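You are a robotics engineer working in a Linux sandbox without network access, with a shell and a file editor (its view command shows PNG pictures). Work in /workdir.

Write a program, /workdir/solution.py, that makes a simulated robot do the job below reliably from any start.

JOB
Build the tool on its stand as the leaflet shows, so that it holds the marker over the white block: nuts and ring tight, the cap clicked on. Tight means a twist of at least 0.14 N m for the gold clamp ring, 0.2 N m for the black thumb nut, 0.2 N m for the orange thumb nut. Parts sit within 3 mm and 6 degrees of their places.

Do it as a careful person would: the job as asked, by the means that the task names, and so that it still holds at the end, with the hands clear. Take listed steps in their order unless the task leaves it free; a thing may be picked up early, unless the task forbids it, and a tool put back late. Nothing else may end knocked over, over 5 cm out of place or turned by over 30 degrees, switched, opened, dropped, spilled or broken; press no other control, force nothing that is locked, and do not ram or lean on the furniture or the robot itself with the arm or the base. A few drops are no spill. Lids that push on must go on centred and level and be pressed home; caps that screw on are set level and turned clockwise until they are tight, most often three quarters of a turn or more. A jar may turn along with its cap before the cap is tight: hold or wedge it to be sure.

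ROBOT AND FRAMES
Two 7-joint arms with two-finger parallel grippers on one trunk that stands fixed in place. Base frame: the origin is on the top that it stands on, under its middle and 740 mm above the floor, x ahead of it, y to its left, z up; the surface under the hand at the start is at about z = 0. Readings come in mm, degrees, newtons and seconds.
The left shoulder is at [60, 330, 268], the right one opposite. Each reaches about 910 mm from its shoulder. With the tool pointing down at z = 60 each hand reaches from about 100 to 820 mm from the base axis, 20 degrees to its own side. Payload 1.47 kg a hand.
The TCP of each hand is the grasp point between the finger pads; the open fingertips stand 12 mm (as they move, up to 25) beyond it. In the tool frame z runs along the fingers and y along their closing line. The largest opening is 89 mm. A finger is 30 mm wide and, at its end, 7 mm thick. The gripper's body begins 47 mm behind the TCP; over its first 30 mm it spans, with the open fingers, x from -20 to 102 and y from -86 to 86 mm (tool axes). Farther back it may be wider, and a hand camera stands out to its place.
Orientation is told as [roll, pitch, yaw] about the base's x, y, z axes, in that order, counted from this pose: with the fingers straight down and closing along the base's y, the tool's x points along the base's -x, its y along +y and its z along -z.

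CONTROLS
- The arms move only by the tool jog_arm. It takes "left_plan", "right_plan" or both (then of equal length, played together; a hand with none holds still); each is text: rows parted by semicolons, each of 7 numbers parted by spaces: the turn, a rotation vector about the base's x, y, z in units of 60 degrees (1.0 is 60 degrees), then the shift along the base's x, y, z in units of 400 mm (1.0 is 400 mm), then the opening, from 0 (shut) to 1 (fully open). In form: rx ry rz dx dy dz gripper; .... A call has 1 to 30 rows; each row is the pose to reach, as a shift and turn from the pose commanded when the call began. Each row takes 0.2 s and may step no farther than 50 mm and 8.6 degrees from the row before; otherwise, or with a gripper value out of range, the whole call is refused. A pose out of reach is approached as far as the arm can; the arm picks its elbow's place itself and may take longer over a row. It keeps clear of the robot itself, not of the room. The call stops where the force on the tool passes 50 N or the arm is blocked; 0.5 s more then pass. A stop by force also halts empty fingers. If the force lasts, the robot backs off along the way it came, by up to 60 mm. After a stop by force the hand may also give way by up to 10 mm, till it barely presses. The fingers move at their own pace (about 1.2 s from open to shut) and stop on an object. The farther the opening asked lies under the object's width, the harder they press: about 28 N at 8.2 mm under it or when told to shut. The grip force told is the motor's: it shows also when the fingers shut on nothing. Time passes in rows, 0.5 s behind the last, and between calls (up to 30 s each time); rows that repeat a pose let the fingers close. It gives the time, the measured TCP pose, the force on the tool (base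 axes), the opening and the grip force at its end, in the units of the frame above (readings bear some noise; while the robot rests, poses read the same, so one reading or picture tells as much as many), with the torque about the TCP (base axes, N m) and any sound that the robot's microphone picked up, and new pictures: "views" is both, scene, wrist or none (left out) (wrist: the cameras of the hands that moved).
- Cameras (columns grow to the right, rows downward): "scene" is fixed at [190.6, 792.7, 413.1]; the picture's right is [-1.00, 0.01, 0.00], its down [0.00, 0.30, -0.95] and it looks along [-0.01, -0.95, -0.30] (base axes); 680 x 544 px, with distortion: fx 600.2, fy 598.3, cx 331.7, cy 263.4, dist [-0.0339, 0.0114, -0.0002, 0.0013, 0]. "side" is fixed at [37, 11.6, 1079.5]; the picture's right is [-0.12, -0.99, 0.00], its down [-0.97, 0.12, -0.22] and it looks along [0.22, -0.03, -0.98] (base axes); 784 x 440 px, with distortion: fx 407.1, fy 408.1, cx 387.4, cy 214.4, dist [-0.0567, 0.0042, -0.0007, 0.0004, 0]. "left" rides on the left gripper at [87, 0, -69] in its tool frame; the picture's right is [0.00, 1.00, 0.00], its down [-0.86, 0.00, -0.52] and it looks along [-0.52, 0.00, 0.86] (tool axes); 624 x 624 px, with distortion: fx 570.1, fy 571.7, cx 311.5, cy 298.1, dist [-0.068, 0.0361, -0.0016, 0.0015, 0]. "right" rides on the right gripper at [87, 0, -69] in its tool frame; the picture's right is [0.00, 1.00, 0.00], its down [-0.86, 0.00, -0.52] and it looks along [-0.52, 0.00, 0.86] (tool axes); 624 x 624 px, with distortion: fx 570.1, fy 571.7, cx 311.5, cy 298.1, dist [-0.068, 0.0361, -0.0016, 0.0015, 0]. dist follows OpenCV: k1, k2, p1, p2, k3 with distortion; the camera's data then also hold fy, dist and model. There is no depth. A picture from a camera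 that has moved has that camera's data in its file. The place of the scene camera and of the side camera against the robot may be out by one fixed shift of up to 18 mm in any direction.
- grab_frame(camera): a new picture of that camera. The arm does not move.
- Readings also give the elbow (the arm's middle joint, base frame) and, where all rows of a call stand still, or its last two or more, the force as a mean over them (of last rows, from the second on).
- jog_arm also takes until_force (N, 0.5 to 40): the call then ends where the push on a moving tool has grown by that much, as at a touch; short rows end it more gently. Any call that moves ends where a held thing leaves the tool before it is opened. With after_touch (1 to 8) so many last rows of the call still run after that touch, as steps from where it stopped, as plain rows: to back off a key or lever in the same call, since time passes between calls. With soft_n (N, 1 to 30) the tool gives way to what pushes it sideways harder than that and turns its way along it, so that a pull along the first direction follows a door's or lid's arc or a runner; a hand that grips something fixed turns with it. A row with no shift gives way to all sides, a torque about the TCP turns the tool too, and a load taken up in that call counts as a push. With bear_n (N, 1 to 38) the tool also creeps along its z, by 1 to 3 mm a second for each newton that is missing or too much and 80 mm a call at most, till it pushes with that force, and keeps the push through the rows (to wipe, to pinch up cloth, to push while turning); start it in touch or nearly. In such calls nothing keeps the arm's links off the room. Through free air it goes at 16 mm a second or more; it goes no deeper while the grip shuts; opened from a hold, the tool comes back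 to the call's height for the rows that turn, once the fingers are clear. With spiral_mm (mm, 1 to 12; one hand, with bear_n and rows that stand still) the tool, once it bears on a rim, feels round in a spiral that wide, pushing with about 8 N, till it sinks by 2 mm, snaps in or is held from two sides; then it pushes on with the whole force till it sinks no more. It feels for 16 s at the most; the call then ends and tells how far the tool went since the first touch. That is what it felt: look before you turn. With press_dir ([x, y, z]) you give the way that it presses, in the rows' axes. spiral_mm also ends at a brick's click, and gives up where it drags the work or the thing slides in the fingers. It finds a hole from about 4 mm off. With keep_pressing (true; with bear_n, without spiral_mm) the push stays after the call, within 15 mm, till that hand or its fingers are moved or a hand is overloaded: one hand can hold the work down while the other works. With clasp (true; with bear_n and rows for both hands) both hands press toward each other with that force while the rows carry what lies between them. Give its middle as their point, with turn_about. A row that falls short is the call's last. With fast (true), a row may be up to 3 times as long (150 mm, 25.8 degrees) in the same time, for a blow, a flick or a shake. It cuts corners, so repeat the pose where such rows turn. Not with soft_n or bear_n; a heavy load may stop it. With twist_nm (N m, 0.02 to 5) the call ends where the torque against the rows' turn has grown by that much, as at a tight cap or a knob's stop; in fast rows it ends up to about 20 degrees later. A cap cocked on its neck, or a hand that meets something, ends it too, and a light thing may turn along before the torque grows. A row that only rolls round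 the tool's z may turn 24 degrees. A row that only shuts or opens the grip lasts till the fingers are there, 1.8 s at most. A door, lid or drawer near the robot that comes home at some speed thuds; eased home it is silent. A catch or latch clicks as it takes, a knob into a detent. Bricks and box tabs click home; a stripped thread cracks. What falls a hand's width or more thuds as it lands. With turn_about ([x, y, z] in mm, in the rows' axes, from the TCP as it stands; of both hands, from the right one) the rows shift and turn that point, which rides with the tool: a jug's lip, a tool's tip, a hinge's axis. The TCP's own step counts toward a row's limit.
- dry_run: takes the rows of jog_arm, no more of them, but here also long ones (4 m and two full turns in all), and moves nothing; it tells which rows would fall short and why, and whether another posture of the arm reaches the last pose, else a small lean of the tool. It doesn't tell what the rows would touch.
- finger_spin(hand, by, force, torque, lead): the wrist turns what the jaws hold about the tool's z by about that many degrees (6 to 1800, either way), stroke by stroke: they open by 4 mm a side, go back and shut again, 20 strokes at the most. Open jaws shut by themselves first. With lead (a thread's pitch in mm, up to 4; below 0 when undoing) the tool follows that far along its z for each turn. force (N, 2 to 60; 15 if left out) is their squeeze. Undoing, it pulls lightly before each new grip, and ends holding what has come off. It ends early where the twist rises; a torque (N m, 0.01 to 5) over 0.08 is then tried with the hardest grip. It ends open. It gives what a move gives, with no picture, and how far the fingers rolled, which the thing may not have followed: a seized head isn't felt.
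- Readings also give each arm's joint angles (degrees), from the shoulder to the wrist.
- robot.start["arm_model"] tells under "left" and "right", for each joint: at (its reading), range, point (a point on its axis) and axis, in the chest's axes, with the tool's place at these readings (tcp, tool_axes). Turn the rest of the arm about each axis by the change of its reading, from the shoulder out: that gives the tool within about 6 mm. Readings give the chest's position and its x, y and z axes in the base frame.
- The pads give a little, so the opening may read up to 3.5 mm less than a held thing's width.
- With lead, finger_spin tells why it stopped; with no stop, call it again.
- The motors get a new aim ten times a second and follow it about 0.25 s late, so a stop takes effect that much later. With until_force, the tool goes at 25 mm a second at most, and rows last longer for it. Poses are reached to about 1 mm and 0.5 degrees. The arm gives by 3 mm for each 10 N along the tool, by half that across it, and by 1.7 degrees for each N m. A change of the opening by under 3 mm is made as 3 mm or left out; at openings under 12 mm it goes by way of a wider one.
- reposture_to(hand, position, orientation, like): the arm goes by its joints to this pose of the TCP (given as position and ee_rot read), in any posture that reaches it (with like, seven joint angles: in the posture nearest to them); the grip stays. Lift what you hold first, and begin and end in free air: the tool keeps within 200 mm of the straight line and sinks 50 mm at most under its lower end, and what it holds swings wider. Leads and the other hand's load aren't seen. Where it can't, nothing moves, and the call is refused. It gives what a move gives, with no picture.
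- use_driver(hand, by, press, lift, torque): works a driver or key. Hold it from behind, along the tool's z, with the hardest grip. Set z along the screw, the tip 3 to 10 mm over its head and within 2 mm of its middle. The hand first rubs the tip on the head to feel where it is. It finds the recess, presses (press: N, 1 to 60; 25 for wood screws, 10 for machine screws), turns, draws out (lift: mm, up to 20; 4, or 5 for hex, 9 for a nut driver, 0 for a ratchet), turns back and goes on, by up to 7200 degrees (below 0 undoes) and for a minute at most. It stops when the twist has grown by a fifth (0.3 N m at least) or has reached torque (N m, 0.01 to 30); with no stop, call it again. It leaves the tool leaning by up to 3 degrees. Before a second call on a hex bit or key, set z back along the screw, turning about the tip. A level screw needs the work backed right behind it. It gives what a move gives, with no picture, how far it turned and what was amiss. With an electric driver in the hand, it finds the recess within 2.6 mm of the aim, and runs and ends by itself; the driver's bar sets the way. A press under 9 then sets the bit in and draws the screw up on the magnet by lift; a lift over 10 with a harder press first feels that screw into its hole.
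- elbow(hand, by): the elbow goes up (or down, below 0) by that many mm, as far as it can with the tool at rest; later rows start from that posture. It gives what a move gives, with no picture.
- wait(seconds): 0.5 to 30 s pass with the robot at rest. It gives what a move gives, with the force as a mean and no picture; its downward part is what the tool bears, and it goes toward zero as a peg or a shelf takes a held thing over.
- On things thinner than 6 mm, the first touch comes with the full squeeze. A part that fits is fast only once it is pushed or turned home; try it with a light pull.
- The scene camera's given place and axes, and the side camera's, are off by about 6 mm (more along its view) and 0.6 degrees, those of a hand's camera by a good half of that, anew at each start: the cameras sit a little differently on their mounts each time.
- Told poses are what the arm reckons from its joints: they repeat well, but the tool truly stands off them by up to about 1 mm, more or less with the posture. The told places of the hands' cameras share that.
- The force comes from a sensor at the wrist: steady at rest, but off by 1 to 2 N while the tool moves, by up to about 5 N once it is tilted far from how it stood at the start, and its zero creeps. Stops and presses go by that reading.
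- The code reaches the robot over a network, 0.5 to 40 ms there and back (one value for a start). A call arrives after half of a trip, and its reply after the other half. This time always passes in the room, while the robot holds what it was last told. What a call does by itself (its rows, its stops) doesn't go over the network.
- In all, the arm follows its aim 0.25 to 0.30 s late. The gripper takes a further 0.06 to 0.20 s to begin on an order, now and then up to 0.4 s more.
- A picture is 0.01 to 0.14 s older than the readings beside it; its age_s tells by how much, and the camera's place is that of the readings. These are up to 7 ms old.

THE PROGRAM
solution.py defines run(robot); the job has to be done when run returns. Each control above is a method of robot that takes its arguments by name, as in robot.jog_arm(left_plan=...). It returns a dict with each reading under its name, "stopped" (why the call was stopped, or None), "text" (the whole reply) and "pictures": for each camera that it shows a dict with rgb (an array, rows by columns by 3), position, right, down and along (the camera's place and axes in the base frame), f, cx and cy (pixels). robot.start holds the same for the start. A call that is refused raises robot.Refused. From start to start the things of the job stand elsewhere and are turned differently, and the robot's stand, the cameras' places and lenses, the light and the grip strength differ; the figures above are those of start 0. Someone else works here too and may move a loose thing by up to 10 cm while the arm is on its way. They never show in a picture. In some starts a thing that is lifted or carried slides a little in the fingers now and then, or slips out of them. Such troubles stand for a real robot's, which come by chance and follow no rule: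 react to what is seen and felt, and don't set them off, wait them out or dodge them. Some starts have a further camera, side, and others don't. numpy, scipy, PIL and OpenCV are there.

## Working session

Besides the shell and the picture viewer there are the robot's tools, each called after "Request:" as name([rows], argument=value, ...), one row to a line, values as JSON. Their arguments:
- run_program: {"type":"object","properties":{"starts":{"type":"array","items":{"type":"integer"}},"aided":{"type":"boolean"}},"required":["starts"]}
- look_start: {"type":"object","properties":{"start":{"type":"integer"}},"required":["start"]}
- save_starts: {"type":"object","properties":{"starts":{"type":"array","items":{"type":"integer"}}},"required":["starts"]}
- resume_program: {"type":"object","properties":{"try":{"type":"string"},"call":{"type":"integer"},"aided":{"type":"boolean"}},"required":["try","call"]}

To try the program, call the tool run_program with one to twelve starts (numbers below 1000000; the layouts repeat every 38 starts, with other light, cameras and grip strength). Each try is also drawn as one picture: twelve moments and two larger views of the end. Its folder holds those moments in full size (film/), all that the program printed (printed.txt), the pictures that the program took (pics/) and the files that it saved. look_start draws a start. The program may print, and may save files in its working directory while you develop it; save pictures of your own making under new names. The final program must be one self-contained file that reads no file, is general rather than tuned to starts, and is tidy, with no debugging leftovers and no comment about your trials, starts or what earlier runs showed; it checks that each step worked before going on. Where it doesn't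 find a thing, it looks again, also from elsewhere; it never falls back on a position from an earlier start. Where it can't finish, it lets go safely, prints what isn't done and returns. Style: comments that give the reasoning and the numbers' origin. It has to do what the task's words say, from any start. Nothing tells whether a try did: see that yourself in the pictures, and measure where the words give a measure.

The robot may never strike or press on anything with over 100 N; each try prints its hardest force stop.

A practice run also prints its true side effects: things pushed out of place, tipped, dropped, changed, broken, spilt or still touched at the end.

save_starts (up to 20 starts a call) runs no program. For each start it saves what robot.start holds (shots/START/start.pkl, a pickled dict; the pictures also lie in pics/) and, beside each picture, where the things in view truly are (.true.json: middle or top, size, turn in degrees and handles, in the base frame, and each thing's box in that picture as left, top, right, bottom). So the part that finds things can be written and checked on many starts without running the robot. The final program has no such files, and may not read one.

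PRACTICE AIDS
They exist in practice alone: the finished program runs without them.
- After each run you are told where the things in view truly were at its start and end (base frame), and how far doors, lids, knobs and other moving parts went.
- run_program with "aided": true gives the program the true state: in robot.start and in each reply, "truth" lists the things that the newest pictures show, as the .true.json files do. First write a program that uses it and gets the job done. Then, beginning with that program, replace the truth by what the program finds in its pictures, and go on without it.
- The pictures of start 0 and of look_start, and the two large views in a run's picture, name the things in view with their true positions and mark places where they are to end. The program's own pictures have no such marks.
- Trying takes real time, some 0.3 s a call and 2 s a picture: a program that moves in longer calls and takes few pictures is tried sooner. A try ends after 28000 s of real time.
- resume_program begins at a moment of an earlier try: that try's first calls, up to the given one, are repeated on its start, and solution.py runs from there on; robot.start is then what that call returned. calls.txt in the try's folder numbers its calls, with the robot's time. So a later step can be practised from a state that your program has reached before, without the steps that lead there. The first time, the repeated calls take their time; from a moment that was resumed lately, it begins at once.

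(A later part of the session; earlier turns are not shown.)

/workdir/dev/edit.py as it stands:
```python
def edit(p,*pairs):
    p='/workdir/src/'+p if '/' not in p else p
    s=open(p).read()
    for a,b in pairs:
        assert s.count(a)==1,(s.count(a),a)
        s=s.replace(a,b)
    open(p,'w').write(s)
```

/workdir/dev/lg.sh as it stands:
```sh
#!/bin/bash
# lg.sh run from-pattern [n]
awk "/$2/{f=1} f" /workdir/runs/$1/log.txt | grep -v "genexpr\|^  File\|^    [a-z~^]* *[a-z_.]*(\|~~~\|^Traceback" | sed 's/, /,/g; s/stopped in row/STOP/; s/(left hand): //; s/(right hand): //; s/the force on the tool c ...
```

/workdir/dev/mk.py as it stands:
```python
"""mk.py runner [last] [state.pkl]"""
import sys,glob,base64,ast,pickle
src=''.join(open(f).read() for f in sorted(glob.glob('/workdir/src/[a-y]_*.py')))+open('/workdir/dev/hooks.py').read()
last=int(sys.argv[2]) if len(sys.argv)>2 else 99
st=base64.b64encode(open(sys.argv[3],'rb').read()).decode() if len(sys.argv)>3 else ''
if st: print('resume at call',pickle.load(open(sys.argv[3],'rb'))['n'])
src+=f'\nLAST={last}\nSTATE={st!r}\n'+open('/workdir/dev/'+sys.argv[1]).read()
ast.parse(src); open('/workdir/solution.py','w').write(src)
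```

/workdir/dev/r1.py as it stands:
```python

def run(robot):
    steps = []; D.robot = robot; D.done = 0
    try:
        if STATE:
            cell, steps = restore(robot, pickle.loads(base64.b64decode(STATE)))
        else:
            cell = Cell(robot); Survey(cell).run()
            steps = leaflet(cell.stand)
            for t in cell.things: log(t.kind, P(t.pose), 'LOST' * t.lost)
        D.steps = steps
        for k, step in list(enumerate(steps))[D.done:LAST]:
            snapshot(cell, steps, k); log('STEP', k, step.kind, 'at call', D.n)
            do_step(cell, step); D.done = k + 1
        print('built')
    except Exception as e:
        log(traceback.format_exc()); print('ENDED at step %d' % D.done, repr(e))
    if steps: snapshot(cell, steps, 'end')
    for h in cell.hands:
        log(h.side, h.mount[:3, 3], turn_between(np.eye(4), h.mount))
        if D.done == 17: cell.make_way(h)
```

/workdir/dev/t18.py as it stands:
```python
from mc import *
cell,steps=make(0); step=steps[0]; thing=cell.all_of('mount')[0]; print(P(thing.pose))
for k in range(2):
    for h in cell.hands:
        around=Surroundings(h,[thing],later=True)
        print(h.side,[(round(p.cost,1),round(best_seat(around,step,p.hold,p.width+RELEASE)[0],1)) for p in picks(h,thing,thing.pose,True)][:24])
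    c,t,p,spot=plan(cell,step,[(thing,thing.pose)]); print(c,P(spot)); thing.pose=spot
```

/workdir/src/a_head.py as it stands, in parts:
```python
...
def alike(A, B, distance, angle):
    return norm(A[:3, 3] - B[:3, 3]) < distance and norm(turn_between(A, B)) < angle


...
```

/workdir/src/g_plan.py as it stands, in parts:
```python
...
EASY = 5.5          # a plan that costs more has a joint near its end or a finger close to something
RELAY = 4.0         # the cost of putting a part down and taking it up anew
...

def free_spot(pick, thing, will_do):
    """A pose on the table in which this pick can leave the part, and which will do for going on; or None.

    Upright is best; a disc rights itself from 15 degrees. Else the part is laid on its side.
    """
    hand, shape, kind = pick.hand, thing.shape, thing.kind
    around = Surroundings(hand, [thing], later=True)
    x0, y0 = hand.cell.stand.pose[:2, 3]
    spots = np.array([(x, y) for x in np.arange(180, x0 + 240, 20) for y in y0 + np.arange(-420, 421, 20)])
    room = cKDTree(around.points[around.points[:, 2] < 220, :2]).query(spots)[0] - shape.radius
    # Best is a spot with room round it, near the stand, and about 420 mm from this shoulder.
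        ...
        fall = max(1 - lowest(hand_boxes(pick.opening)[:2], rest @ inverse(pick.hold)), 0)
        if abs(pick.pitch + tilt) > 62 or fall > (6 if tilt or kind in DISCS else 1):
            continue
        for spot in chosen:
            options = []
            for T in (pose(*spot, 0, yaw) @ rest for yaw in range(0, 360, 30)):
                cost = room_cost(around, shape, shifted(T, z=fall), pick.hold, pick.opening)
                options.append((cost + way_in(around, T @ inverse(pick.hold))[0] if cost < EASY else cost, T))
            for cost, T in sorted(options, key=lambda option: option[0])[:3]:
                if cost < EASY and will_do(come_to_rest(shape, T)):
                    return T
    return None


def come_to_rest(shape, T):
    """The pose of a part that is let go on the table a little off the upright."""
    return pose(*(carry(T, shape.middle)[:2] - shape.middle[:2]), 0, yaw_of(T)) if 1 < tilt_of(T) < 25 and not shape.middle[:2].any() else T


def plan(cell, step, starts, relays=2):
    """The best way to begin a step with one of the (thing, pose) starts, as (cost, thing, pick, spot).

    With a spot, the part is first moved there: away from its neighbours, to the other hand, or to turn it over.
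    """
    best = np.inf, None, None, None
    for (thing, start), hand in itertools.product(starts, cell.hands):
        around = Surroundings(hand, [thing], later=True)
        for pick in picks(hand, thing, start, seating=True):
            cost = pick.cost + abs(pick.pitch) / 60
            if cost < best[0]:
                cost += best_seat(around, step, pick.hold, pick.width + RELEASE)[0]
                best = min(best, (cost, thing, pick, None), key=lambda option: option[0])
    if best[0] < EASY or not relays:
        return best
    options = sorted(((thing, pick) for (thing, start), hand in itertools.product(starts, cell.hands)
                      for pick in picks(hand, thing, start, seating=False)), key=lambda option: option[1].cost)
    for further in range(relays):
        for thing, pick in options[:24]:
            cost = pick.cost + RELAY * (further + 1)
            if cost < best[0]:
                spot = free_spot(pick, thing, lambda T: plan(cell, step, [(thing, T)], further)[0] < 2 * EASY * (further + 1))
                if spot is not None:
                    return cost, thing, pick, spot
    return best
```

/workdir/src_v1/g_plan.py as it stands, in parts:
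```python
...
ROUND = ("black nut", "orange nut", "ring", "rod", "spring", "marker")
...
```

```bash
cd /workdir; python - <<'E'
import sys; sys.path.insert(0,'dev')
from edit import edit
edit('g_plan.py',
('''def free_spot(pick, thing, will_do):
    """A pose on the table in which this pick can leave the part, and which will do for going on; or None.
''','''def free_spots(pick, thing):
    """Poses on the table in which this pick can leave the part.
'''),
("""            for cost, T in sorted(options, key=lambda option: option[0])[:3]:
                if cost < EASY and will_do(come_to_rest(shape, T)):
                    return T
    return None
""","""            easiest = sorted(options, key=lambda option: option[0])[:1 if kind in ROUND and not tilt else 3]
            yield from (T for cost, T in easiest if cost < EASY)
"""),
("""    for further in range(relays):
        for thing, pick in options[:24]:
            cost = pick.cost + RELAY * (further + 1)
            if cost < best[0]:
                spot = free_spot(pick, thing, lambda T: plan(cell, step, [(thing, T)], further)[0] < 2 * EASY * (further + 1))
                if spot is not None:
                    return cost, thing, pick, spot
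    return best
""","""    for further in range(relays):
        tried = []
        for thing, pick in options[:24]:
            for spot in free_spots(pick, thing) if pick.cost + RELAY * (further + 1) < best[0] else ():
                rest = come_to_rest(thing.shape, spot)
                if not any(alike(rest, other, 15, 10) for other in tried):
                    tried.append(rest)
                    onward = plan(cell, step, [(thing, rest)], further)[0]
                    best = min(best, (pick.cost + RELAY + onward, thing, pick, spot), key=lambda option: option[0])
                    # The longer the search has gone on, the less choosy it is.
                    if best[0] < pick.cost + (RELAY + 3) * (further + 1) + len(tried) / 3:
                        return best
    return best
"""))
E
python dev/t18.py | cut -c1-100;  (python dev/mc.py n $(seq 0 37) > /tmp/mc_n.txt 2>&1 &  python dev/mc.py d $(seq 0 37) > /tmp/mc_d.txt 2>&1 &) ; sleep 420; cat /tmp/mc_n.txt | cut -c1-330
```

```text
[251.0 -329.0 0.0 y-27.0 t0.0]
left []
right [(7.7, 1.0), (7.7, 1.0), (7.7, 1.0), (7.7, 1.0), (7.7, 1.0), (7.7, 1.0), (7.7, 1.0), (7.7, 1.0
8.680188740278284 None
N 0 mou r8.7 | blo r2.8 | pos l0.1 | pos l9.2 | bod l1.2 | bla l0.6,Tl0.6:180 | bla l1.5,Tl1.2:45,U0.0 | rod l0.5,P0.5 | rod r0.8,P0.5 | car r2.4 | spr r1.0 | spr r1.2 | pla r1.1 | ora l0.7,Tr0.7:180 | mar r0.6,P0.0 | rin r9.7,Tl0.8:60 | cap r0.8,P0.0
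N 1 mou r1.0 | blo r8.0/-30,r0.0 | pos l0.9 | pos l6.9/-15,l0.1 | bod l0.0 | bla l0.6,Tl0.6:180 | bla r1.8,Tl1.2:45,U0.0 | rod l0.5,P0.5 | rod l0.8,P0.5 | car l2.2 | spr l1.0 | spr l1.2 | pla r3.1 | ora l1.5,Tl0.7:180 | mar r0.6,P0.0 | rin r2.4,Tr0.8:60 | cap l0.8,P0.0
N 2 mou l1.0 | blo r2.0 | pos l1.5 | pos l1.4 | bod l6.7/-15,l0.0 | bla l0.9,Tl0.9:180 | bla l1.5,Tl1.5:45,U0.0 | rod l0.5,P0.5 | rod r0.8,P0.5 | car l8.2/-30,l0.7 | spr l1.0 | spr l1.2 | pla l9.0/30,l0.3 | ora l0.7,Tl0.7:180 | mar l0.6,P0.0 | rin r0.8,Tr0.8:60 | cap l0.8,P0.0
N 3 mou l1.0 | blo r9.2 | pos l3.0 | pos l10.0 | bod l0.0 | bla l0.6,Tr0.6:180 | bla r1.4,Tl1.2:45,U0.0 | rod r0.5,P0.5 | rod r0.8,P0.5 | car r0.7 | spr l1.0 | spr r1.2 | pla r5.5 | ora l0.7,Tr0.7:180 | mar r0.6,P0.0 | rin r1.8,Tr0.8:60 | cap r0.8,P0.0
N 4 mou r1.0 | blo l4.8 | pos l5.2 | pos l3.9 | bod l1.4 | bla l3.5,Tl3.5:180 | bla l10.3/-15,l3.2,Tl3.2:40,U0.0 | rod l0.5,P0.5 | rod l0.8,P0.5 | car l0.7 | spr l1.0 | spr r1.2 | pla l0.3 | ora l0.9,Tl0.7:180 | mar l0.6,P0.0 | rin r4.3,Tl0.8:60 | cap l0.8,P0.0
N 5 mou r2.1 | blo r0.4 | pos l0.1 | pos l0.8 | bod l3.4 | bla l0.6,Tl0.6:180 | bla r1.2,Tr1.2:40,U0.0 | rod r0.5,P0.5 | rod r0.8,P0.5 | car r0.7 | spr r1.0 | spr r1.2 | pla r0.3 | ora r0.7,Tr0.7:180 | mar r0.6,P0.0 | rin r5.7,Tr0.8:60 | cap r0.8,P0.0
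N 6 mou r1.0 | blo r0.0 | pos l0.9 | pos l0.5 | bod l5.7 | bla l0.6,Tl0.6:180 | bla l1.2,Tl1.2:45,U0.0 | rod l0.5,P0.5 | rod l0.8,P0.5 | car r6.6 | spr l1.0 | spr l1.2 | pla l2.2 | ora r0.7,Tl0.7:180 | mar r0.6,P0.0 | rin r0.8,Tl0.8:60 | cap l0.8,P0.0
N 7 mou r9.3/-30,l2.3 | blo r1.1 | pos r0.1 | pos r0.1 | bod l4.3 | bla r0.6,Tr0.6:180 | bla l1.4,Tr1.2:40,U0.0 | rod r0.5,P0.5 | rod r0.8,P0.5 | car r2.4 | spr r1.0 | spr r1.2 | pla r0.3 | ora l1.6,Tr0.7:180 | mar r0.6,P0.0 | rin r0.9,Tr0.8:60 | cap r0.8,P0.0
N 8 mou r8.0/-30,r1.0 | blo r7.7 | pos r0.1 | pos l0.1 | bod l4.2 | bla l7.6/-30,l0.6,Tr0.6:180 | bla l8.5/-30,l1.2,Tr1.2:40,U0.0 | rod r0.5,P0.5 | rod r0.8,P0.5 | car r1.0 | spr l1.0 | spr r1.2 | pla l0.3 | ora r0.7,Tr0.7:180 | mar r0.6,P0.0 | rin r3.5,Tr0.8:60 | cap r0.8,P0.0
N 9 mou r9.5 | blo r3.7 | pos r0.1 | pos r0.1 | bod l8.0 | bla r0.6,Tr0.6:180 | bla l10.7/30,r1.2,Tr1.2:40,U0.0 | rod r0.5,P0.5 | rod r0.8,P0.5 | car r2.2 | spr r1.0 | spr r1.2 | pla r6.2 | ora r0.7,Tr0.7:180 | mar r0.6,P0.0 | rin r0.8,Tr0.8:60 | cap r0.8,P0.0
N 10 mou r11.6/-30(9s),r4.5 | blo r2.2 | pos l0.1 | pos r0.2 | bod r0.0 | bla l0.6,Tl0.6:180 | bla r8.6/-30,r1.2,Tr1.2:45,U0.0 | rod r0.5,P0.5 | rod r0.8,P0.5 | car r0.8 | spr r1.0 | spr r1.2 | pla r10.2/30,r0.3 | ora r4.5,Tr0.7:180 | mar r0.6,P0.0 | rin r1.2,Tr0.8:60 | cap r0.8,P0.0
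N 11 mou l2.7 | blo r6.7 | pos l0.1 | pos r0.1 | bod l9.1 | bla l0.6,Tl0.6:180 | bla l1.2,Tl1.2:45,U0.0 | rod r0.5,P0.5 | rod r0.8,P0.5 | car r0.7 | spr r1.0 | spr r1.2 | pla r0.4 | ora l0.7,Tl0.7:180 | mar r0.6,P0.0 | rin r2.7,Tr0.8:60 | cap r0.8,P0.0
N 12 mou r8.1/-30,r1.0 | blo r10.9/-45,r0.5 | pos l0.1 | pos l3.5 | bod l8.8 | bla l0.6,Tr0.6:180 | bla l8.4/-30,l1.2,Tl1.2:45,U0.0 | rod l0.5,P0.5 | rod l0.8,P0.5 | car r3.2 | spr l1.0 | spr l1.2 | pla l0.3 | ora l0.7,Tl0.7:180 | mar r0.6,P0.0 | rin r2.7,Tr0.8:60 | cap r0.8,P0.0
N 13 mou l1.5 | blo r0.0 | pos l1.5 | pos l1.4 | bod l1.6 | bla l0.9,Tl0.9:180 | bla l1.5,Tl1.5:45,U0.0 | rod l0.5,P0.5 | rod r0.8,P0.5 | car l10.7 | spr l1.0 | spr r1.2 | pla r7.8/-30,l0.3 | ora l0.8,Tl0.7:180 | mar l0.6,P0.0 | rin l0.8,Tl0.8:60 | cap l0.8,P0.0
N 14 mou l1.2 | blo r3.5 | pos l0.1 | pos l2.5 | bod l0.0 | bla r0.6,Tl0.6:180 | bla r9.6/-15,r1.2,Tl1.2:45,U0.0 | rod l0.5,P0.5 | rod l0.8,P0.5 | car r3.0 | spr l1.0 | spr r1.2 | pla r0.5 | ora l8.8/-30,l0.7,Tl0.7:180 | mar r0.6,P0.0 | rin r4.9,Tr0.8:60 | cap r0.8,P0.0
N 15 mou l3.6 | blo r3.3 | pos r0.1 | pos l7.2/-30,l0.2 | bod r0.6 | bla r0.6,Tl0.6:180 | bla l9.2/-30,r1.2,Tr1.2:40,U0.0 | rod r0.5,P0.5 | rod r0.8,P0.5 | car r9.1/30,r0.7 | spr r1.0 | spr r1.2 | pla r10.7 | ora l5.6,Tr0.7:180 | mar r0.6,P0.0 | rin r0.8,Tr0.8:60 | cap r0.8,P0.0
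N 16 mou r8.1/-30,r1.0 | blo r3.9 | pos l0.1 | pos r0.1 | bod r9.0 | bla r1.3,Tl0.6:180 | bla r5.7,Tr1.2:40,U0.0 | rod r0.5,P0.5 | rod r0.8,P0.5 | car r5.2 | spr r1.0 | spr r1.2 | pla r8.0/-30,r0.3 | ora l1.4,Tr0.7:180 | mar r0.6,P0.0 | rin r1.6,Tr0.8:60 | cap r0.8,P0.0
N 17 mou l1.0 | blo l0.0 | pos l0.1 | pos l0.1 | bod l4.4 | bla l0.6,Tl0.6:180 | bla l1.2,Tl1.2:45,U0.0 | rod l0.5,P0.5 | rod r0.8,P0.5 | car r2.2 | spr l1.0 | spr l1.2 | pla r7.1/-15,r0.3 | ora l0.7,Tl0.7:180 | mar r0.6,P0.0 | rin r8.1/-30,r0.8,Tr0.8:60 | cap l0.8,P0.0
Traceback (most recent call last):
  File "/workdir/dev/t18.py", line 6, in <module>
    print(h.side,[(round(p.cost,1),round(best_seat(around,step,p.hold,p.width+RELEASE)[0],1)) for p in picks(h,thing,thing.pose,True)][:24])
                                                                                                       ~~~~~^^^^^^^^^^^^^^^^^^^^^^^^^
  File "/workdir/src/g_plan.py", line 113, in picks
    if tilt_of(start) < 25:
       ~~~~~~~^^^^^^^
  File "/workdir/src/a_head.py", line 74, in tilt_of
    return np.degrees(np.arccos(np.clip(T[2, 2], -1, 1)))
                                        ~^^^^^^
TypeError: 'NoneType' object is not subscriptable
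```

```bash
cd /workdir; python dev/mk.py r1.py 99; (sleep 400; top -b -n 1 | head -15 > /tmp/top.txt) > /dev/null 2>&1 &
```

```text
(no output)
```

Request:
run_program(starts=[11,12,13,14])

```text
start 11: the program ran to its end; ended at 1499 s after 779 calls; force stops 0; side effects: none; picture: runs/031_start11/film.png
truly, at the start (base frame, mm): block mount middle [273.0, -198.0, 17.0], turned 26.0 degrees; white sample block middle [224.0, -428.0, 21.0], turned -89.0 degrees; profile post middle [416.0, 195.0, 38.0], turned -139.0 degrees; profile post middle [357.0, 449.0, 38.0], turned -66.0 degrees; tool body middle [201.0, 288.0, 54.0], turned -115.0 degrees; guide rod middle [421.0, -181.0, 52.0], turned -105.0 degrees; coil spring middle [403.0, -253.0, 37.0], turned -105.0 degrees; guide rod middle [410.0, -220.0, 52.0], turned -105.0 degrees; coil spring middle [394.0, -286.0, 37.0], turned -105.0 degrees; marker carriage middle [305.0, -519.0, 18.0], turned -94.0 degrees; green spring plate middle [516.0, -333.0, 6.0], turned 61.0 degrees; tracing marker middle [374.0, -359.0, 84.0], turned -105.0 degrees; black thumb nut middle [476.0, 223.0, 8.0], turned -172.0 degrees; black thumb nut middle [369.0, 356.0, 8.0], turned 29.0 degrees; orange thumb nut middle [409.0, 53.0, 8.0], turned 151.0 degrees; gold clamp ring middle [296.0, -340.0, 8.0], turned -47.0 degrees
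truly, at the end (base frame, mm): block mount middle [290.0, -100.0, 29.0], turned 90.0 degrees; white sample block middle [290.0, -100.0, 57.0], turned -89.0 degrees; profile post middle [290.0, 45.0, 49.0], turned 0.0 degrees; profile post middle [290.0, 100.0, 49.0], turned 0.0 degrees; tool body middle [290.0, 16.0, 141.0], turned -90.0 degrees; guide rod middle [303.0, -63.0, 138.0], turned -75.0 degrees; coil spring middle [276.0, -62.0, 158.0], turned 93.0 degrees; guide rod middle [275.0, -63.0, 138.0], turned -105.0 degrees; marker carriage middle [290.0, -88.0, 129.0], turned -89.0 degrees; green spring plate middle [289.0, -52.0, 182.0], turned -90.0 degrees; black thumb nut middle [290.0, 45.0, 108.0], turned 117.0 degrees; black thumb nut middle [290.0, 100.0, 108.0], turned 27.0 degrees; orange thumb nut middle [289.0, -42.0, 195.0], turned 136.0 degrees; gold clamp ring middle [290.0, -111.0, 149.0], turned 120.0 degrees; red pen cap middle [290.0, -113.0, 206.0], turned -91.0 degrees
#106 the post slipped out of the fingers
#113 found post [310.6 122.7 12.0 y15.4 t0.0]
#165 reposture_to was refused: it found no way there; nothing moved; trying a higher way
#169 reposture_to was refused: it found no way there; nothing moved; trying a higher way
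#777 built

start 12: the program ran to its end; ended at 337 s after 191 calls; force stops 0; side effects: none; picture: runs/031_start12/film.png
truly, at the start (base frame, mm): block mount middle [70.0, -169.0, 17.0], turned -22.0 degrees; white sample block middle [176.0, -328.0, 21.0], turned -94.0 degrees; profile post middle [437.0, 285.0, 38.0], turned -77.0 degrees; profile post middle [253.0, 409.0, 38.0], turned 95.0 degrees; tool body middle [226.0, 278.0, 54.0], turned 176.0 degrees; guide rod middle [418.0, -126.0, 52.0], turned -90.0 degrees; coil spring middle [420.0, -200.0, 37.0], turned -90.0 degrees; guide rod middle [418.0, -166.0, 52.0], turned -90.0 degrees; coil spring middle [420.0, -235.0, 37.0], turned -90.0 degrees; marker carriage middle [546.0, -183.0, 18.0], turned -104.0 degrees; green spring plate middle [431.0, -39.0, 6.0], turned 141.0 degrees; tracing marker middle [420.0, -310.0, 84.0], turned -90.0 degrees; black thumb nut middle [147.0, 203.0, 8.0], turned 81.0 degrees; black thumb nut middle [403.0, 50.0, 8.0], turned 4.0 degrees; orange thumb nut middle [410.0, 383.0, 8.0], turned 127.0 degrees; gold clamp ring middle [287.0, -265.0, 8.0], turned -136.0 degrees
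truly, at the end (base frame, mm): block mount middle [290.0, -50.0, 29.0], turned 90.0 degrees; white sample block middle [176.0, -328.0, 21.0], turned -94.0 degrees; profile post middle [437.0, 285.0, 38.0], turned -77.0 degrees; profile post middle [253.0, 409.0, 38.0], turned 95.0 degrees; tool body middle [226.0, 278.0, 54.0], turned 176.0 degrees; guide rod middle [418.0, -126.0, 52.0], turned -90.0 degrees; coil spring middle [420.0, -200.0, 37.0], turned -90.0 degrees; guide rod middle [418.0, -166.0, 52.0], turned -90.0 degrees; coil spring middle [420.0, -235.0, 37.0], turned -90.0 degrees; marker carriage middle [546.0, -183.0, 18.0], turned -104.0 degrees; green spring plate middle [431.0, -39.0, 6.0], turned 141.0 degrees; tracing marker middle [420.0, -310.0, 84.0], turned -90.0 degrees; black thumb nut middle [147.0, 203.0, 8.0], turned 81.0 degrees; black thumb nut middle [403.0, 50.0, 8.0], turned 4.0 degrees; orange thumb nut middle [410.0, 383.0, 8.0], turned 127.0 degrees; gold clamp ring middle [287.0, -265.0, 8.0], turned -136.0 degrees
#23 reposture_to was refused: it found no way there; nothing moved; trying a higher way
#104 the right hand did not get through: out of reach
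#112 the right hand did not get through: out of reach
#120 the right hand did not get through: out of reach
#130 the right hand did not get through: out of reach
#139 the right hand did not get through: out of reach
#147 the right hand did not get through: out of reach
#160 the left hand did not get through: out of reach
#171 the right hand did not get through: out of reach
#180 the right hand did not get through: out of reach
#189 the right hand did not get through: out of reach
#191 ENDED at step 1 Trouble('the block could not be put on')

start 13: the program ran to its end; ended at 946 s after 551 calls; force stops 0; side effects: none; picture: runs/031_start13/film.png
truly, at the start (base frame, mm): block mount middle [153.0, -89.0, 17.0], turned 11.0 degrees; white sample block middle [298.0, -47.0, 21.0], turned -136.0 degrees; profile post middle [387.0, 290.0, 38.0], turned 98.0 degrees; profile post middle [415.0, 422.0, 38.0], turned -52.0 degrees; tool body middle [215.0, 528.0, 54.0], turned -88.0 degrees; guide rod middle [411.0, 108.0, 52.0], turned -93.0 degrees; coil spring middle [409.0, 34.0, 37.0], turned -93.0 degrees; guide rod middle [409.0, 68.0, 52.0], turned -93.0 degrees; coil spring middle [407.0, -1.0, 37.0], turned -93.0 degrees; marker carriage middle [117.0, 204.0, 18.0], turned -154.0 degrees; green spring plate middle [124.0, -210.0, 6.0], turned -151.0 degrees; tracing marker middle [403.0, -76.0, 84.0], turned -93.0 degrees; black thumb nut middle [296.0, 574.0, 8.0], turned 115.0 degrees; black thumb nut middle [367.0, 432.0, 8.0], turned 0.0 degrees; orange thumb nut middle [434.0, 208.0, 8.0], turned 47.0 degrees; gold clamp ring middle [511.0, -92.0, 8.0], turned -11.0 degrees
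truly, at the end (base frame, mm): block mount middle [290.0, 150.0, 29.0], turned 90.0 degrees; white sample block middle [290.0, 149.0, 57.0], turned -90.0 degrees; profile post middle [290.0, 349.0, 49.0], turned 0.0 degrees; profile post middle [290.0, 295.0, 49.0], turned 180.0 degrees; tool body middle [289.0, 266.0, 141.0], turned -91.0 degrees; guide rod middle [302.0, 187.0, 138.0], turned 44.0 degrees; coil spring middle [409.0, 34.0, 37.0], turned -93.0 degrees; guide rod middle [275.0, 187.0, 138.0], turned -90.0 degrees; coil spring middle [407.0, -1.0, 37.0], turned -93.0 degrees; marker carriage middle [117.0, 204.0, 18.0], turned -154.0 degrees; green spring plate middle [124.0, -210.0, 6.0], turned -151.0 degrees; tracing marker middle [403.0, -76.0, 84.0], turned -93.0 degrees; black thumb nut middle [290.0, 295.0, 108.0], turned 123.0 degrees; black thumb nut middle [290.0, 350.0, 108.0], turned 17.0 degrees; orange thumb nut middle [434.0, 208.0, 8.0], turned 47.0 degrees; gold clamp ring middle [511.0, -92.0, 8.0], turned -11.0 degrees
#40 the mount slipped out of the fingers
#53 found mount [146.4 -93.1 0.0 y-168.9 t0.0]
#488 the left hand did not get through: out of reach
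#496 reposture_to was refused: it found no way there; nothing moved; trying a higher way
#501 the left hand did not get through: out of reach
#512 the left hand did not get through: out of reach
#514 no clear way for the left hand
#514 no clear way for the left hand
#520 reposture_to was refused: it found no way there; nothing moved; trying a higher way
#525 the left hand did not get through: out of reach
#536 the left hand did not get through: out of reach
#538 no clear way for the left hand
#538 no clear way for the left hand
#544 reposture_to was refused: it found no way there; nothing moved; trying a higher way
#549 the left hand did not get through: out of reach
#551 ENDED at step 9 Trouble('the carriage could not be put on')

start 14: the program ran to its end; ended at 1773 s after 1013 calls; force stops 0; side effects: none; picture: runs/031_start14/film.png
truly, at the start (base frame, mm): block mount middle [152.0, 5.0, 17.0], turned 80.0 degrees; white sample block middle [253.0, -234.0, 21.0], turned -114.0 degrees; profile post middle [162.0, 137.0, 38.0], turned -144.0 degrees; profile post middle [404.0, 344.0, 38.0], turned -34.0 degrees; tool body middle [413.0, 179.0, 54.0], turned 77.0 degrees; guide rod middle [365.0, -166.0, 52.0], turned -78.0 degrees; coil spring middle [382.0, -238.0, 37.0], turned -78.0 degrees; guide rod middle [374.0, -205.0, 52.0], turned -78.0 degrees; coil spring middle [390.0, -272.0, 37.0], turned -78.0 degrees; marker carriage middle [160.0, -129.0, 18.0], turned 157.0 degrees; green spring plate middle [610.0, -171.0, 6.0], turned -125.0 degrees; tracing marker middle [405.0, -346.0, 84.0], turned -78.0 degrees; black thumb nut middle [133.0, 74.0, 8.0], turned 93.0 degrees; black thumb nut middle [212.0, 89.0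, 8.0], turned -5.0 degrees; orange thumb nut middle [145.0, 259.0, 8.0], turned -86.0 degrees; gold clamp ring middle [265.0, -386.0, 8.0], turned 22.0 degrees
truly, at the end (base frame, mm): block mount middle [290.0, -50.0, 29.0], turned -90.0 degrees; white sample block middle [290.0, -50.0, 57.0], turned -90.0 degrees; profile post middle [290.0, 95.0, 49.0], turned 90.0 degrees; profile post middle [290.0, 150.0, 49.0], turned -90.0 degrees; tool body middle [289.0, 66.0, 141.0], turned -91.0 degrees; guide rod middle [274.0, -12.0, 138.0], turned 45.0 degrees; coil spring middle [275.0, -12.0, 158.0], turned 29.0 degrees; guide rod middle [302.0, -13.0, 138.0], turned 14.0 degrees; coil spring middle [302.0, -13.0, 158.0], turned 94.0 degrees; marker carriage middle [288.0, -38.0, 129.0], turned -91.0 degrees; green spring plate middle [288.0, -3.0, 182.0], turned -91.0 degrees; tracing marker middle [287.0, -61.0, 143.0], turned -83.0 degrees; black thumb nut middle [290.0, 150.0, 108.0], turned -111.0 degrees; black thumb nut middle [290.0, 95.0, 108.0], turned -76.0 degrees; orange thumb nut middle [288.0, 8.0, 195.0], turned 89.0 degrees; gold clamp ring middle [288.0, -61.0, 149.0], turned 46.0 degrees
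#145 the body slipped out of the fingers
#154 found body [437.1 268.1 0.0 y74.2 t0.0]
#604 the rod slipped out of the fingers
#611 found rod [330.6 -213.3 3.0 y140.2 t90.0]
#696 the plate slipped out of the fingers
#709 found plate [595.5 -189.4 0.0 y-124.5 t0.0]
#984 the cap does not go in
#1011 built
```

```bash
cd /workdir; cat /tmp/top.txt | tail -9; W=220 dev/lg.sh 031_start12 "STEP 1 " 45; echo; W=220 dev/lg.sh 031_start13 "STEP 9 " 40
```

```text
  PID USER      PR  NI    VIRT    RES    SHR S  %CPU  %MEM     TIME+ COMMAND
 7828 agent     20   0  535936 148684  47088 R 102.0   3.6  12:00.32 python3.13
 7827 agent     20   0  571832 184524  46780 R  97.1   4.5  11:51.79 python3.13
  439 root      20   0   21412  15720   5556 S   4.9   0.4   2:47.21 python3.13
 6622 root      20   0       0      0      0 I   4.9   0.0   0:12.79 kdamond.0
    1 root      10 -10   73260  18836   9968 S   0.0   0.5   1:15.58 process_a+
    2 root      20   0       0      0      0 S   0.0   0.0   0:00.00 kthreadd
    3 root      20   0       0      0      0 S   0.0   0.0   0:00.00 pool_work+
    4 root       0 -20       0      0      0 I   0.0   0.0   0:00.00 kworker/R+
STEP 1 block at call 94
  PLAN block cost 10.8 (1.4s) right pick 6.4 pitch -45 graze False open 70 thing [176.5 -327.8 -0.0 y-94.8 t0.0] spot [320.0 -384.8 0.0 y120.0 t0.0]
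  #95 t191/229 jog l 2  [291.4,-48.9,134.5] [0.1,-0.2,120.1] F [-0.5,0.6,-0.4] M [-0.1,-0.08,0.0] w 63.9 0.0
  #96 t193/231 rep l 1  [449.4,423.0,311.1] [-0.2,-0.4,157.6] F [-0.4,0.5,-0.7] M [-0.07,-0.08,0.01] w 63.9 0.1
  #97 t195/233 rep l 1  [82.8,599.1,460.5] [-0.2,0.1,-164.8] F [-0.4,0.6,-0.1] M [-0.08,-0.04,0.01] w 63.9 0.0
  #98 t196/234 jog r 2  [84.5,-599.1,459.5] [-0.1,0.1,165.2] F [-0.4,0.3,0.1] M [-0.06,-0.06,-0.01] w 71.7 0.1
  #99 t198/235 rep r 1  [267.1,-506.1,342.1] [-8.7,-12.5,-163.1] F [-0.5,0.6,0.1] M [-0.09,-0.07,0.01] w 71.7 0.0
  #100 t200/236 rep r 1  [293.6,-317.3,233.5] [-8.9,-29.0,-128.4] F [0.2,0.9,-0.9] M [-0.14,0.08,0.04] w 71.7 0.0
  #101 t202/237 rep r 1  [186.0,-221.6,147.7] [0.0,-45.2,-94.7] F [0.9,-0.5,-1.6] M [-0.11,0.11,-0.09] w 71.7 0.1
  #102 t203/239 jog r 2  [185.9,-221.1,124.2] [-0.1,-45.0,-94.8] F [1.1,-0.5,-1.8] M [-0.14,0.14,-0.12] w 71.7 0.0
  #103 look right
    fit relocate block sup 0.85 d [-0.59 -1.77 -0.  ] [-0.  -0.   0.6]
  #104 t205/241 jog r 4  [179.7,-277.9,69.1] [0.1,-44.9,-94.4] F [1.2,-0.4,-1.7] M [-0.13,0.13,-0.12] w 71.7 0.0 right hand out of reach,approached as far as the arm can: row 3 (row 3: the arm would meet the robot's body
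PRINT the right hand did not get through: out of reach
 > recover
  #105 t206/242 jog r 2  [180.2,-277.1,69.3] [0.1,-44.8,-94.3] F [1.0,-0.5,-1.8] M [-0.13,0.11,-0.11] w 71.7 0.1
  #106 t207/243 jog r 5  [184.4,-221.8,125.2] [0.1,-44.8,-94.4] F [1.0,-0.4,-1.8] M [-0.15,0.11,-0.11] w 71.7 0.0
  PLAN block cost 11.3 (1.7s) right pick 7.3 pitch 45 graze False open 70 thing [175.9 -329.6 -0.0 y-94.2 t0.0] spot [420.0 135.2 0.0 y120.0 t0.0]
  #107 t210/246 jog r 2  [184.5,-221.9,125.1] [0.1,-44.8,-94.4] F [1.1,-0.3,-1.7] M [-0.14,0.13,-0.12] w 71.7 0.0
  #108 t211/246 jog r 2  [185.1,-221.8,147.8] [0.1,-44.8,-94.4] F [1.2,-0.4,-1.6] M [-0.12,0.13,-0.13] w 71.7 0.0
  #109 t215/250 rep r 1  [183.9,-223.1,147.9] [0.0,44.9,85.7] F [1.1,-0.3,-1.8] M [-0.14,0.13,-0.11] w 71.7 0.1
  #110 t216/250 jog r 2  [183.8,-223.2,123.8] [0.1,44.9,85.8] F [1.1,-0.2,-1.8] M [-0.16,0.13,-0.12] w 71.7 0.0
  #111 look right
    fit relocate block sup 0.75 d [ 0.63  0.35 -0.  ] [-0.   -0.    0.28]
  #112 t217/252 jog r 4  [180.1,-277.6,69.3] [0.1,45.0,85.8] F [1.3,-0.4,-1.6] M [-0.13,0.16,-0.14] w 71.7 0.1 right hand out of reach,approached as far as the arm can: row 3 (row 3: the arm would meet the robot's body; 
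PRINT the right hand did not get through: out of reach
 > recover
  #113 t218/253 jog r 2  [180.2,-277.1,69.5] [0.1,44.9,85.8] F [1.0,-0.3,-1.9] M [-0.17,0.13,-0.11] w 71.7 0.0
  #114 t220/254 jog r 5  [183.6,-222.2,123.9] [0.0,44.9,85.8] F [1.2,-0.1,-1.9] M [-0.19,0.13,-0.12] w 71.7 0.1
  PLAN block cost 12.4 (1.6s) right pick 7.9 pitch -45 graze False open 70 thing [176.5 -329.2 -0.0 y-94.0 t0.0] spot [320.0 -384.8 0.0 y120.0 t0.0]
  #115 t222/257 jog r 2  [183.6,-222.5,123.8] [0.1,44.9,85.8] F [1.2,-0.3,-1.9] M [-0.17,0.13,-0.13] w 71.7 0.0
  #116 t223/258 jog r 2  [183.3,-222.1,148.0] [0.0,44.9,85.8] F [1.2,-0.2,-1.8] M [-0.16,0.13,-0.13] w 71.7 0.0
  #117 t227/260 rep r 1  [183.9,-222.5,148.0] [-0.1,-44.8,-93.9] F [1.1,-0.2,-1.7] M [-0.15,0.13,-0.11] w 71.7 0.0
  #118 t228/261 jog r 2  [183.9,-223.4,124.0] [-0.1,-44.9,-94.0] F [1.2,-0.4,-1.8] M [-0.14,0.14,-0.12] w 71.7 0.1
  #119 look right
    fit relocate block sup 0.82 d [-0.58 -0.73 -0.  ] [-0.   -0.   -0.18]
  #120 t229/263 jog r 4  [180.1,-277.4,70.1] [-0.1,-44.9,-94.1] F [1.2,-0.3,-1.7] M [-0.15,0.14,-0.13] w 71.7 0.0 right hand out of reach,approached as far as the arm can: row 3 (row 3: the arm would meet the robot's bod
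PRINT the right hand did not get through: out of reach
 > recover
  #121 t230/263 jog r 2  [180.1,-277.1,70.3] [-0.1,-44.8,-94.0] F [1.2,-0.4,-1.8] M [-0.14,0.14,-0.12] w 71.7 0.0
  #122 t232/264 jog r 5  [183.4,-222.7,124.4] [-0.1,-44.9,-94.0] F [1.2,-0.4,-1.8] M [-0.16,0.14,-0.13] w 71.7 0.1
  PLAN block cost 13.1 (1.8s) right pick 8.7 pitch -45 graze False open 70 thing [175.9 -329.9 -0.0 y-94.1 t0.0] spot [320.0 -384.8 0.0 y-60.0 t0.0]
  #123 t234/267 jog r 2  [183.4,-222.7,124.4] [-0.1,-44.8,-94.0] F [1.2,-0.4,-1.8] M [-0.15,0.13,-0.13] w 71.7 0.1
  #124 t235/268 jog r 2  [182.8,-222.0,148.4] [0.0,-44.8,-94.0] F [1.2,-0.4,-1.8] M [-0.15,0.14,-0.13] w 71.7 0.1
  #125 t237/269 rep r 1  [197.5,-303.1,143.5] [-0.3,-43.2,-154.0] F [0.7,1.1,-1.1] M [-0.17,0.19,0.06] w 71.7 0.0

STEP 9 carriage at call 478
  PLAN carriage cost 10.8 (0.3s) left pick 10.1 pitch 0 graze False open 64 thing [117.7 204.6 -0.0 y-153.5 t0.0] spot None
  #479 t829/1003 rep r 1  [484.5,-234.4,396.5] [0.7,-0.2,-150.2] F [0.1,0.2,-0.3] M [-0.01,0.05,0.0] w 0.0 22.5
  #480 t831/1005 rep r 1  [267.2,-503.6,459.6] [0.2,0.0,-149.8] F [0.3,0.2,-0.1] M [-0.02,0.07,0.0] w 0.0 23.0
  #481 t833/1007 jog l 2  [83.8,598.8,459.8] [0.1,-0.1,-165.0] F [0.4,1.1,0.2] M [-0.15,0.06,0.0] w 63.6 0.1
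  #482 t835/1009 rep l 1  [410.6,524.7,566.7] [-11.1,56.4,160.6] F [0.6,0.8,0.0] M [-0.06,0.04,-0.09] w 63.6 0.0
  #483 t837/1010 rep l 1  [517.3,370.5,612.7] [93.7,54.6,-111.3] F [0.9,0.8,-0.2] M [0.02,-0.02,-0.12] w 63.6 0.1
  #484 t840/1012 rep l 1  [476.3,168.9,377.8] [64.5,6.3,-129.8] F [0.4,0.3,-0.2] M [-0.01,0.01,-0.03] w 63.6 0.0
  #485 t841/1014 rep l 1  [179.3,171.6,196.3] [0.0,-0.1,-153.6] F [0.2,0.9,0.3] M [-0.11,0.02,0.0] w 63.6 0.1
  #486 t842/1015 jog l 3  [136.9,214.4,155.9] [0.0,0.0,-153.6] F [0.2,1.1,0.2] M [-0.15,0.02,0.0] w 63.6 0.0
  #487 look left
    fit relocate carriage sup 0.91 d [-0.52 -1.17 -0.  ] [-0.    0.   -0.21]
  #488 t844/1017 jog l 4  [136.1,213.1,116.8] [0.0,-0.1,-153.6] F [0.0,0.8,0.6] M [-0.1,-0.01,0.01] w 63.6 0.0 left hand out of reach,approached as far as the arm can: row 2 (row 2: the arm would meet the robot's body; s
PRINT the left hand did not get through: out of reach
 > recover
  #489 t845/1018 jog l 2  [136.1,213.2,116.8] [0.0,-0.1,-153.6] F [0.0,0.6,0.5] M [-0.07,-0.01,0.0] w 63.6 0.1
  #490 t846/1019 jog l 3  [135.7,213.8,156.6] [0.1,-0.1,-153.6] F [-0.2,0.7,0.6] M [-0.08,-0.03,0.0] w 63.6 0.0
  PLAN carriage cost 12.1 (0.6s) left pick 11.4 pitch 0 graze False open 64 thing [117.2 203.4 -0.0 y-153.7 t0.0] spot None
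  #491 t849/1022 jog l 4  [178.4,172.4,236.0] [-0.1,-0.1,-153.6] F [-0.2,0.8,0.2] M [-0.11,-0.03,0.0] w 63.6 0.0
  #492 t851/1023 rep l 1  [414.3,222.8,453.8] [68.5,27.2,-107.6] F [1.0,0.7,-0.3] M [-0.03,0.01,-0.07] w 63.6 0.0
  #493 t852/1024 rep l 1  [276.9,309.7,764.8] [146.2,17.8,-56.8] F [2.5,1.8,-0.1] M [0.24,-0.29,-0.08] w 63.6 0.1
  #494 t854/1026 rep l 1  [16.4,114.0,764.6] [-143.1,5.4,-32.6] F [1.7,1.3,0.7] M [0.31,-0.22,-0.02] w 63.6 0.0
  #495 t856/1027 rep l 1  [61.4,-40.8,452.8] [-71.1,8.2,-6.9] F [-0.3,0.4,0.7] M [0.14,-0.04,0.1] w 63.6 0.1
  #496 reposture_to REFUSED reposture_to was refused: it found no way there; nothing moved
PRINT reposture_to was refused: it found no way there; nothing moved; trying a higher way
  #497 t858/1029 rep l 1  [130.7,32.2,324.9] [-35.3,7.9,8.6] F [-0.3,0.4,-0.1] M [-0.01,-0.06,0.07] w 63.6 0.1
  #498 t859/1030 rep l 1  [178.6,170.7,276.2] [-0.1,0.4,26.2] F [-0.1,0.7,0.3] M [-0.08,-0.02,0.0] w 63.6 0.1
  #499 t861/1032 jog l 5  [137.0,212.2,158.3] [-0.1,0.2,26.1] F [0.1,0.9,0.5] M [-0.12,0.02,0.01] w 63.6 0.0
  #500 look left
    fit relocate carriage sup 0.91 d [-0.01  1.24 -0.  ] [-0.  0. -0.]
  #501 t862/1033 jog l 4  [137.0,212.2,158.4] [-0.1,0.2,26.1] F [-0.1,0.9,0.3] M [-0.1,-0.02,0.01] w 63.6 0.0 left hand out of reach,approached as far as the arm can: row 1 (row 1: the arm would meet the robot's body; sh
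PRINT the left hand did not get through: out of reach
 > recover
  #502 t863/1034 jog l 2  [137.0,212.2,158.4] [-0.1,0.2,26.1] F [0.0,0.9,0.3] M [-0.11,0.0,0.01] w 63.6 0.0
  #503 t864/1035 jog l 2  [137.0,212.2,158.4] [-0.1,0.2,26.1] F [0.1,0.9,0.3] M [-0.11,0.02,0.01] w 63.6 0.0
  PLAN carriage cost 12.4 (0.5s) left pick 11.7 pitch 0 graze False open 64 thing [117.2 204.7 -0.0 y-153.7 t0.0] spot None
  #504 t867/1038 jog l 4  [197.5,212.2,236.2] [-0.1,0.3,26.1] F [-0.1,0.9,0.2] M [-0.12,-0.02,0.0] w 63.6 0.1
  #505 t869/1039 rep l 1  [102.5,-23.6,435.8] [-67.2,17.2,-1.9] F [0.1,0.4,0.4] M [0.09,-0.01,0.04] w 63.6 0.0
  #506 t871/1041 rep l 1  [78.4,73.3,742.2] [-139.1,18.2,-33.9] F [1.4,1.0,0.5] M [0.23,-0.15,-0.06] w 63.6 0.1
  #507 t873/1042 rep l 1  [305.7,251.5,755.3] [149.1,24.1,-60.8] F [1.8,1.0,0.3] M [0.17,-0.18,-0.06] w 63.6 0.0
```

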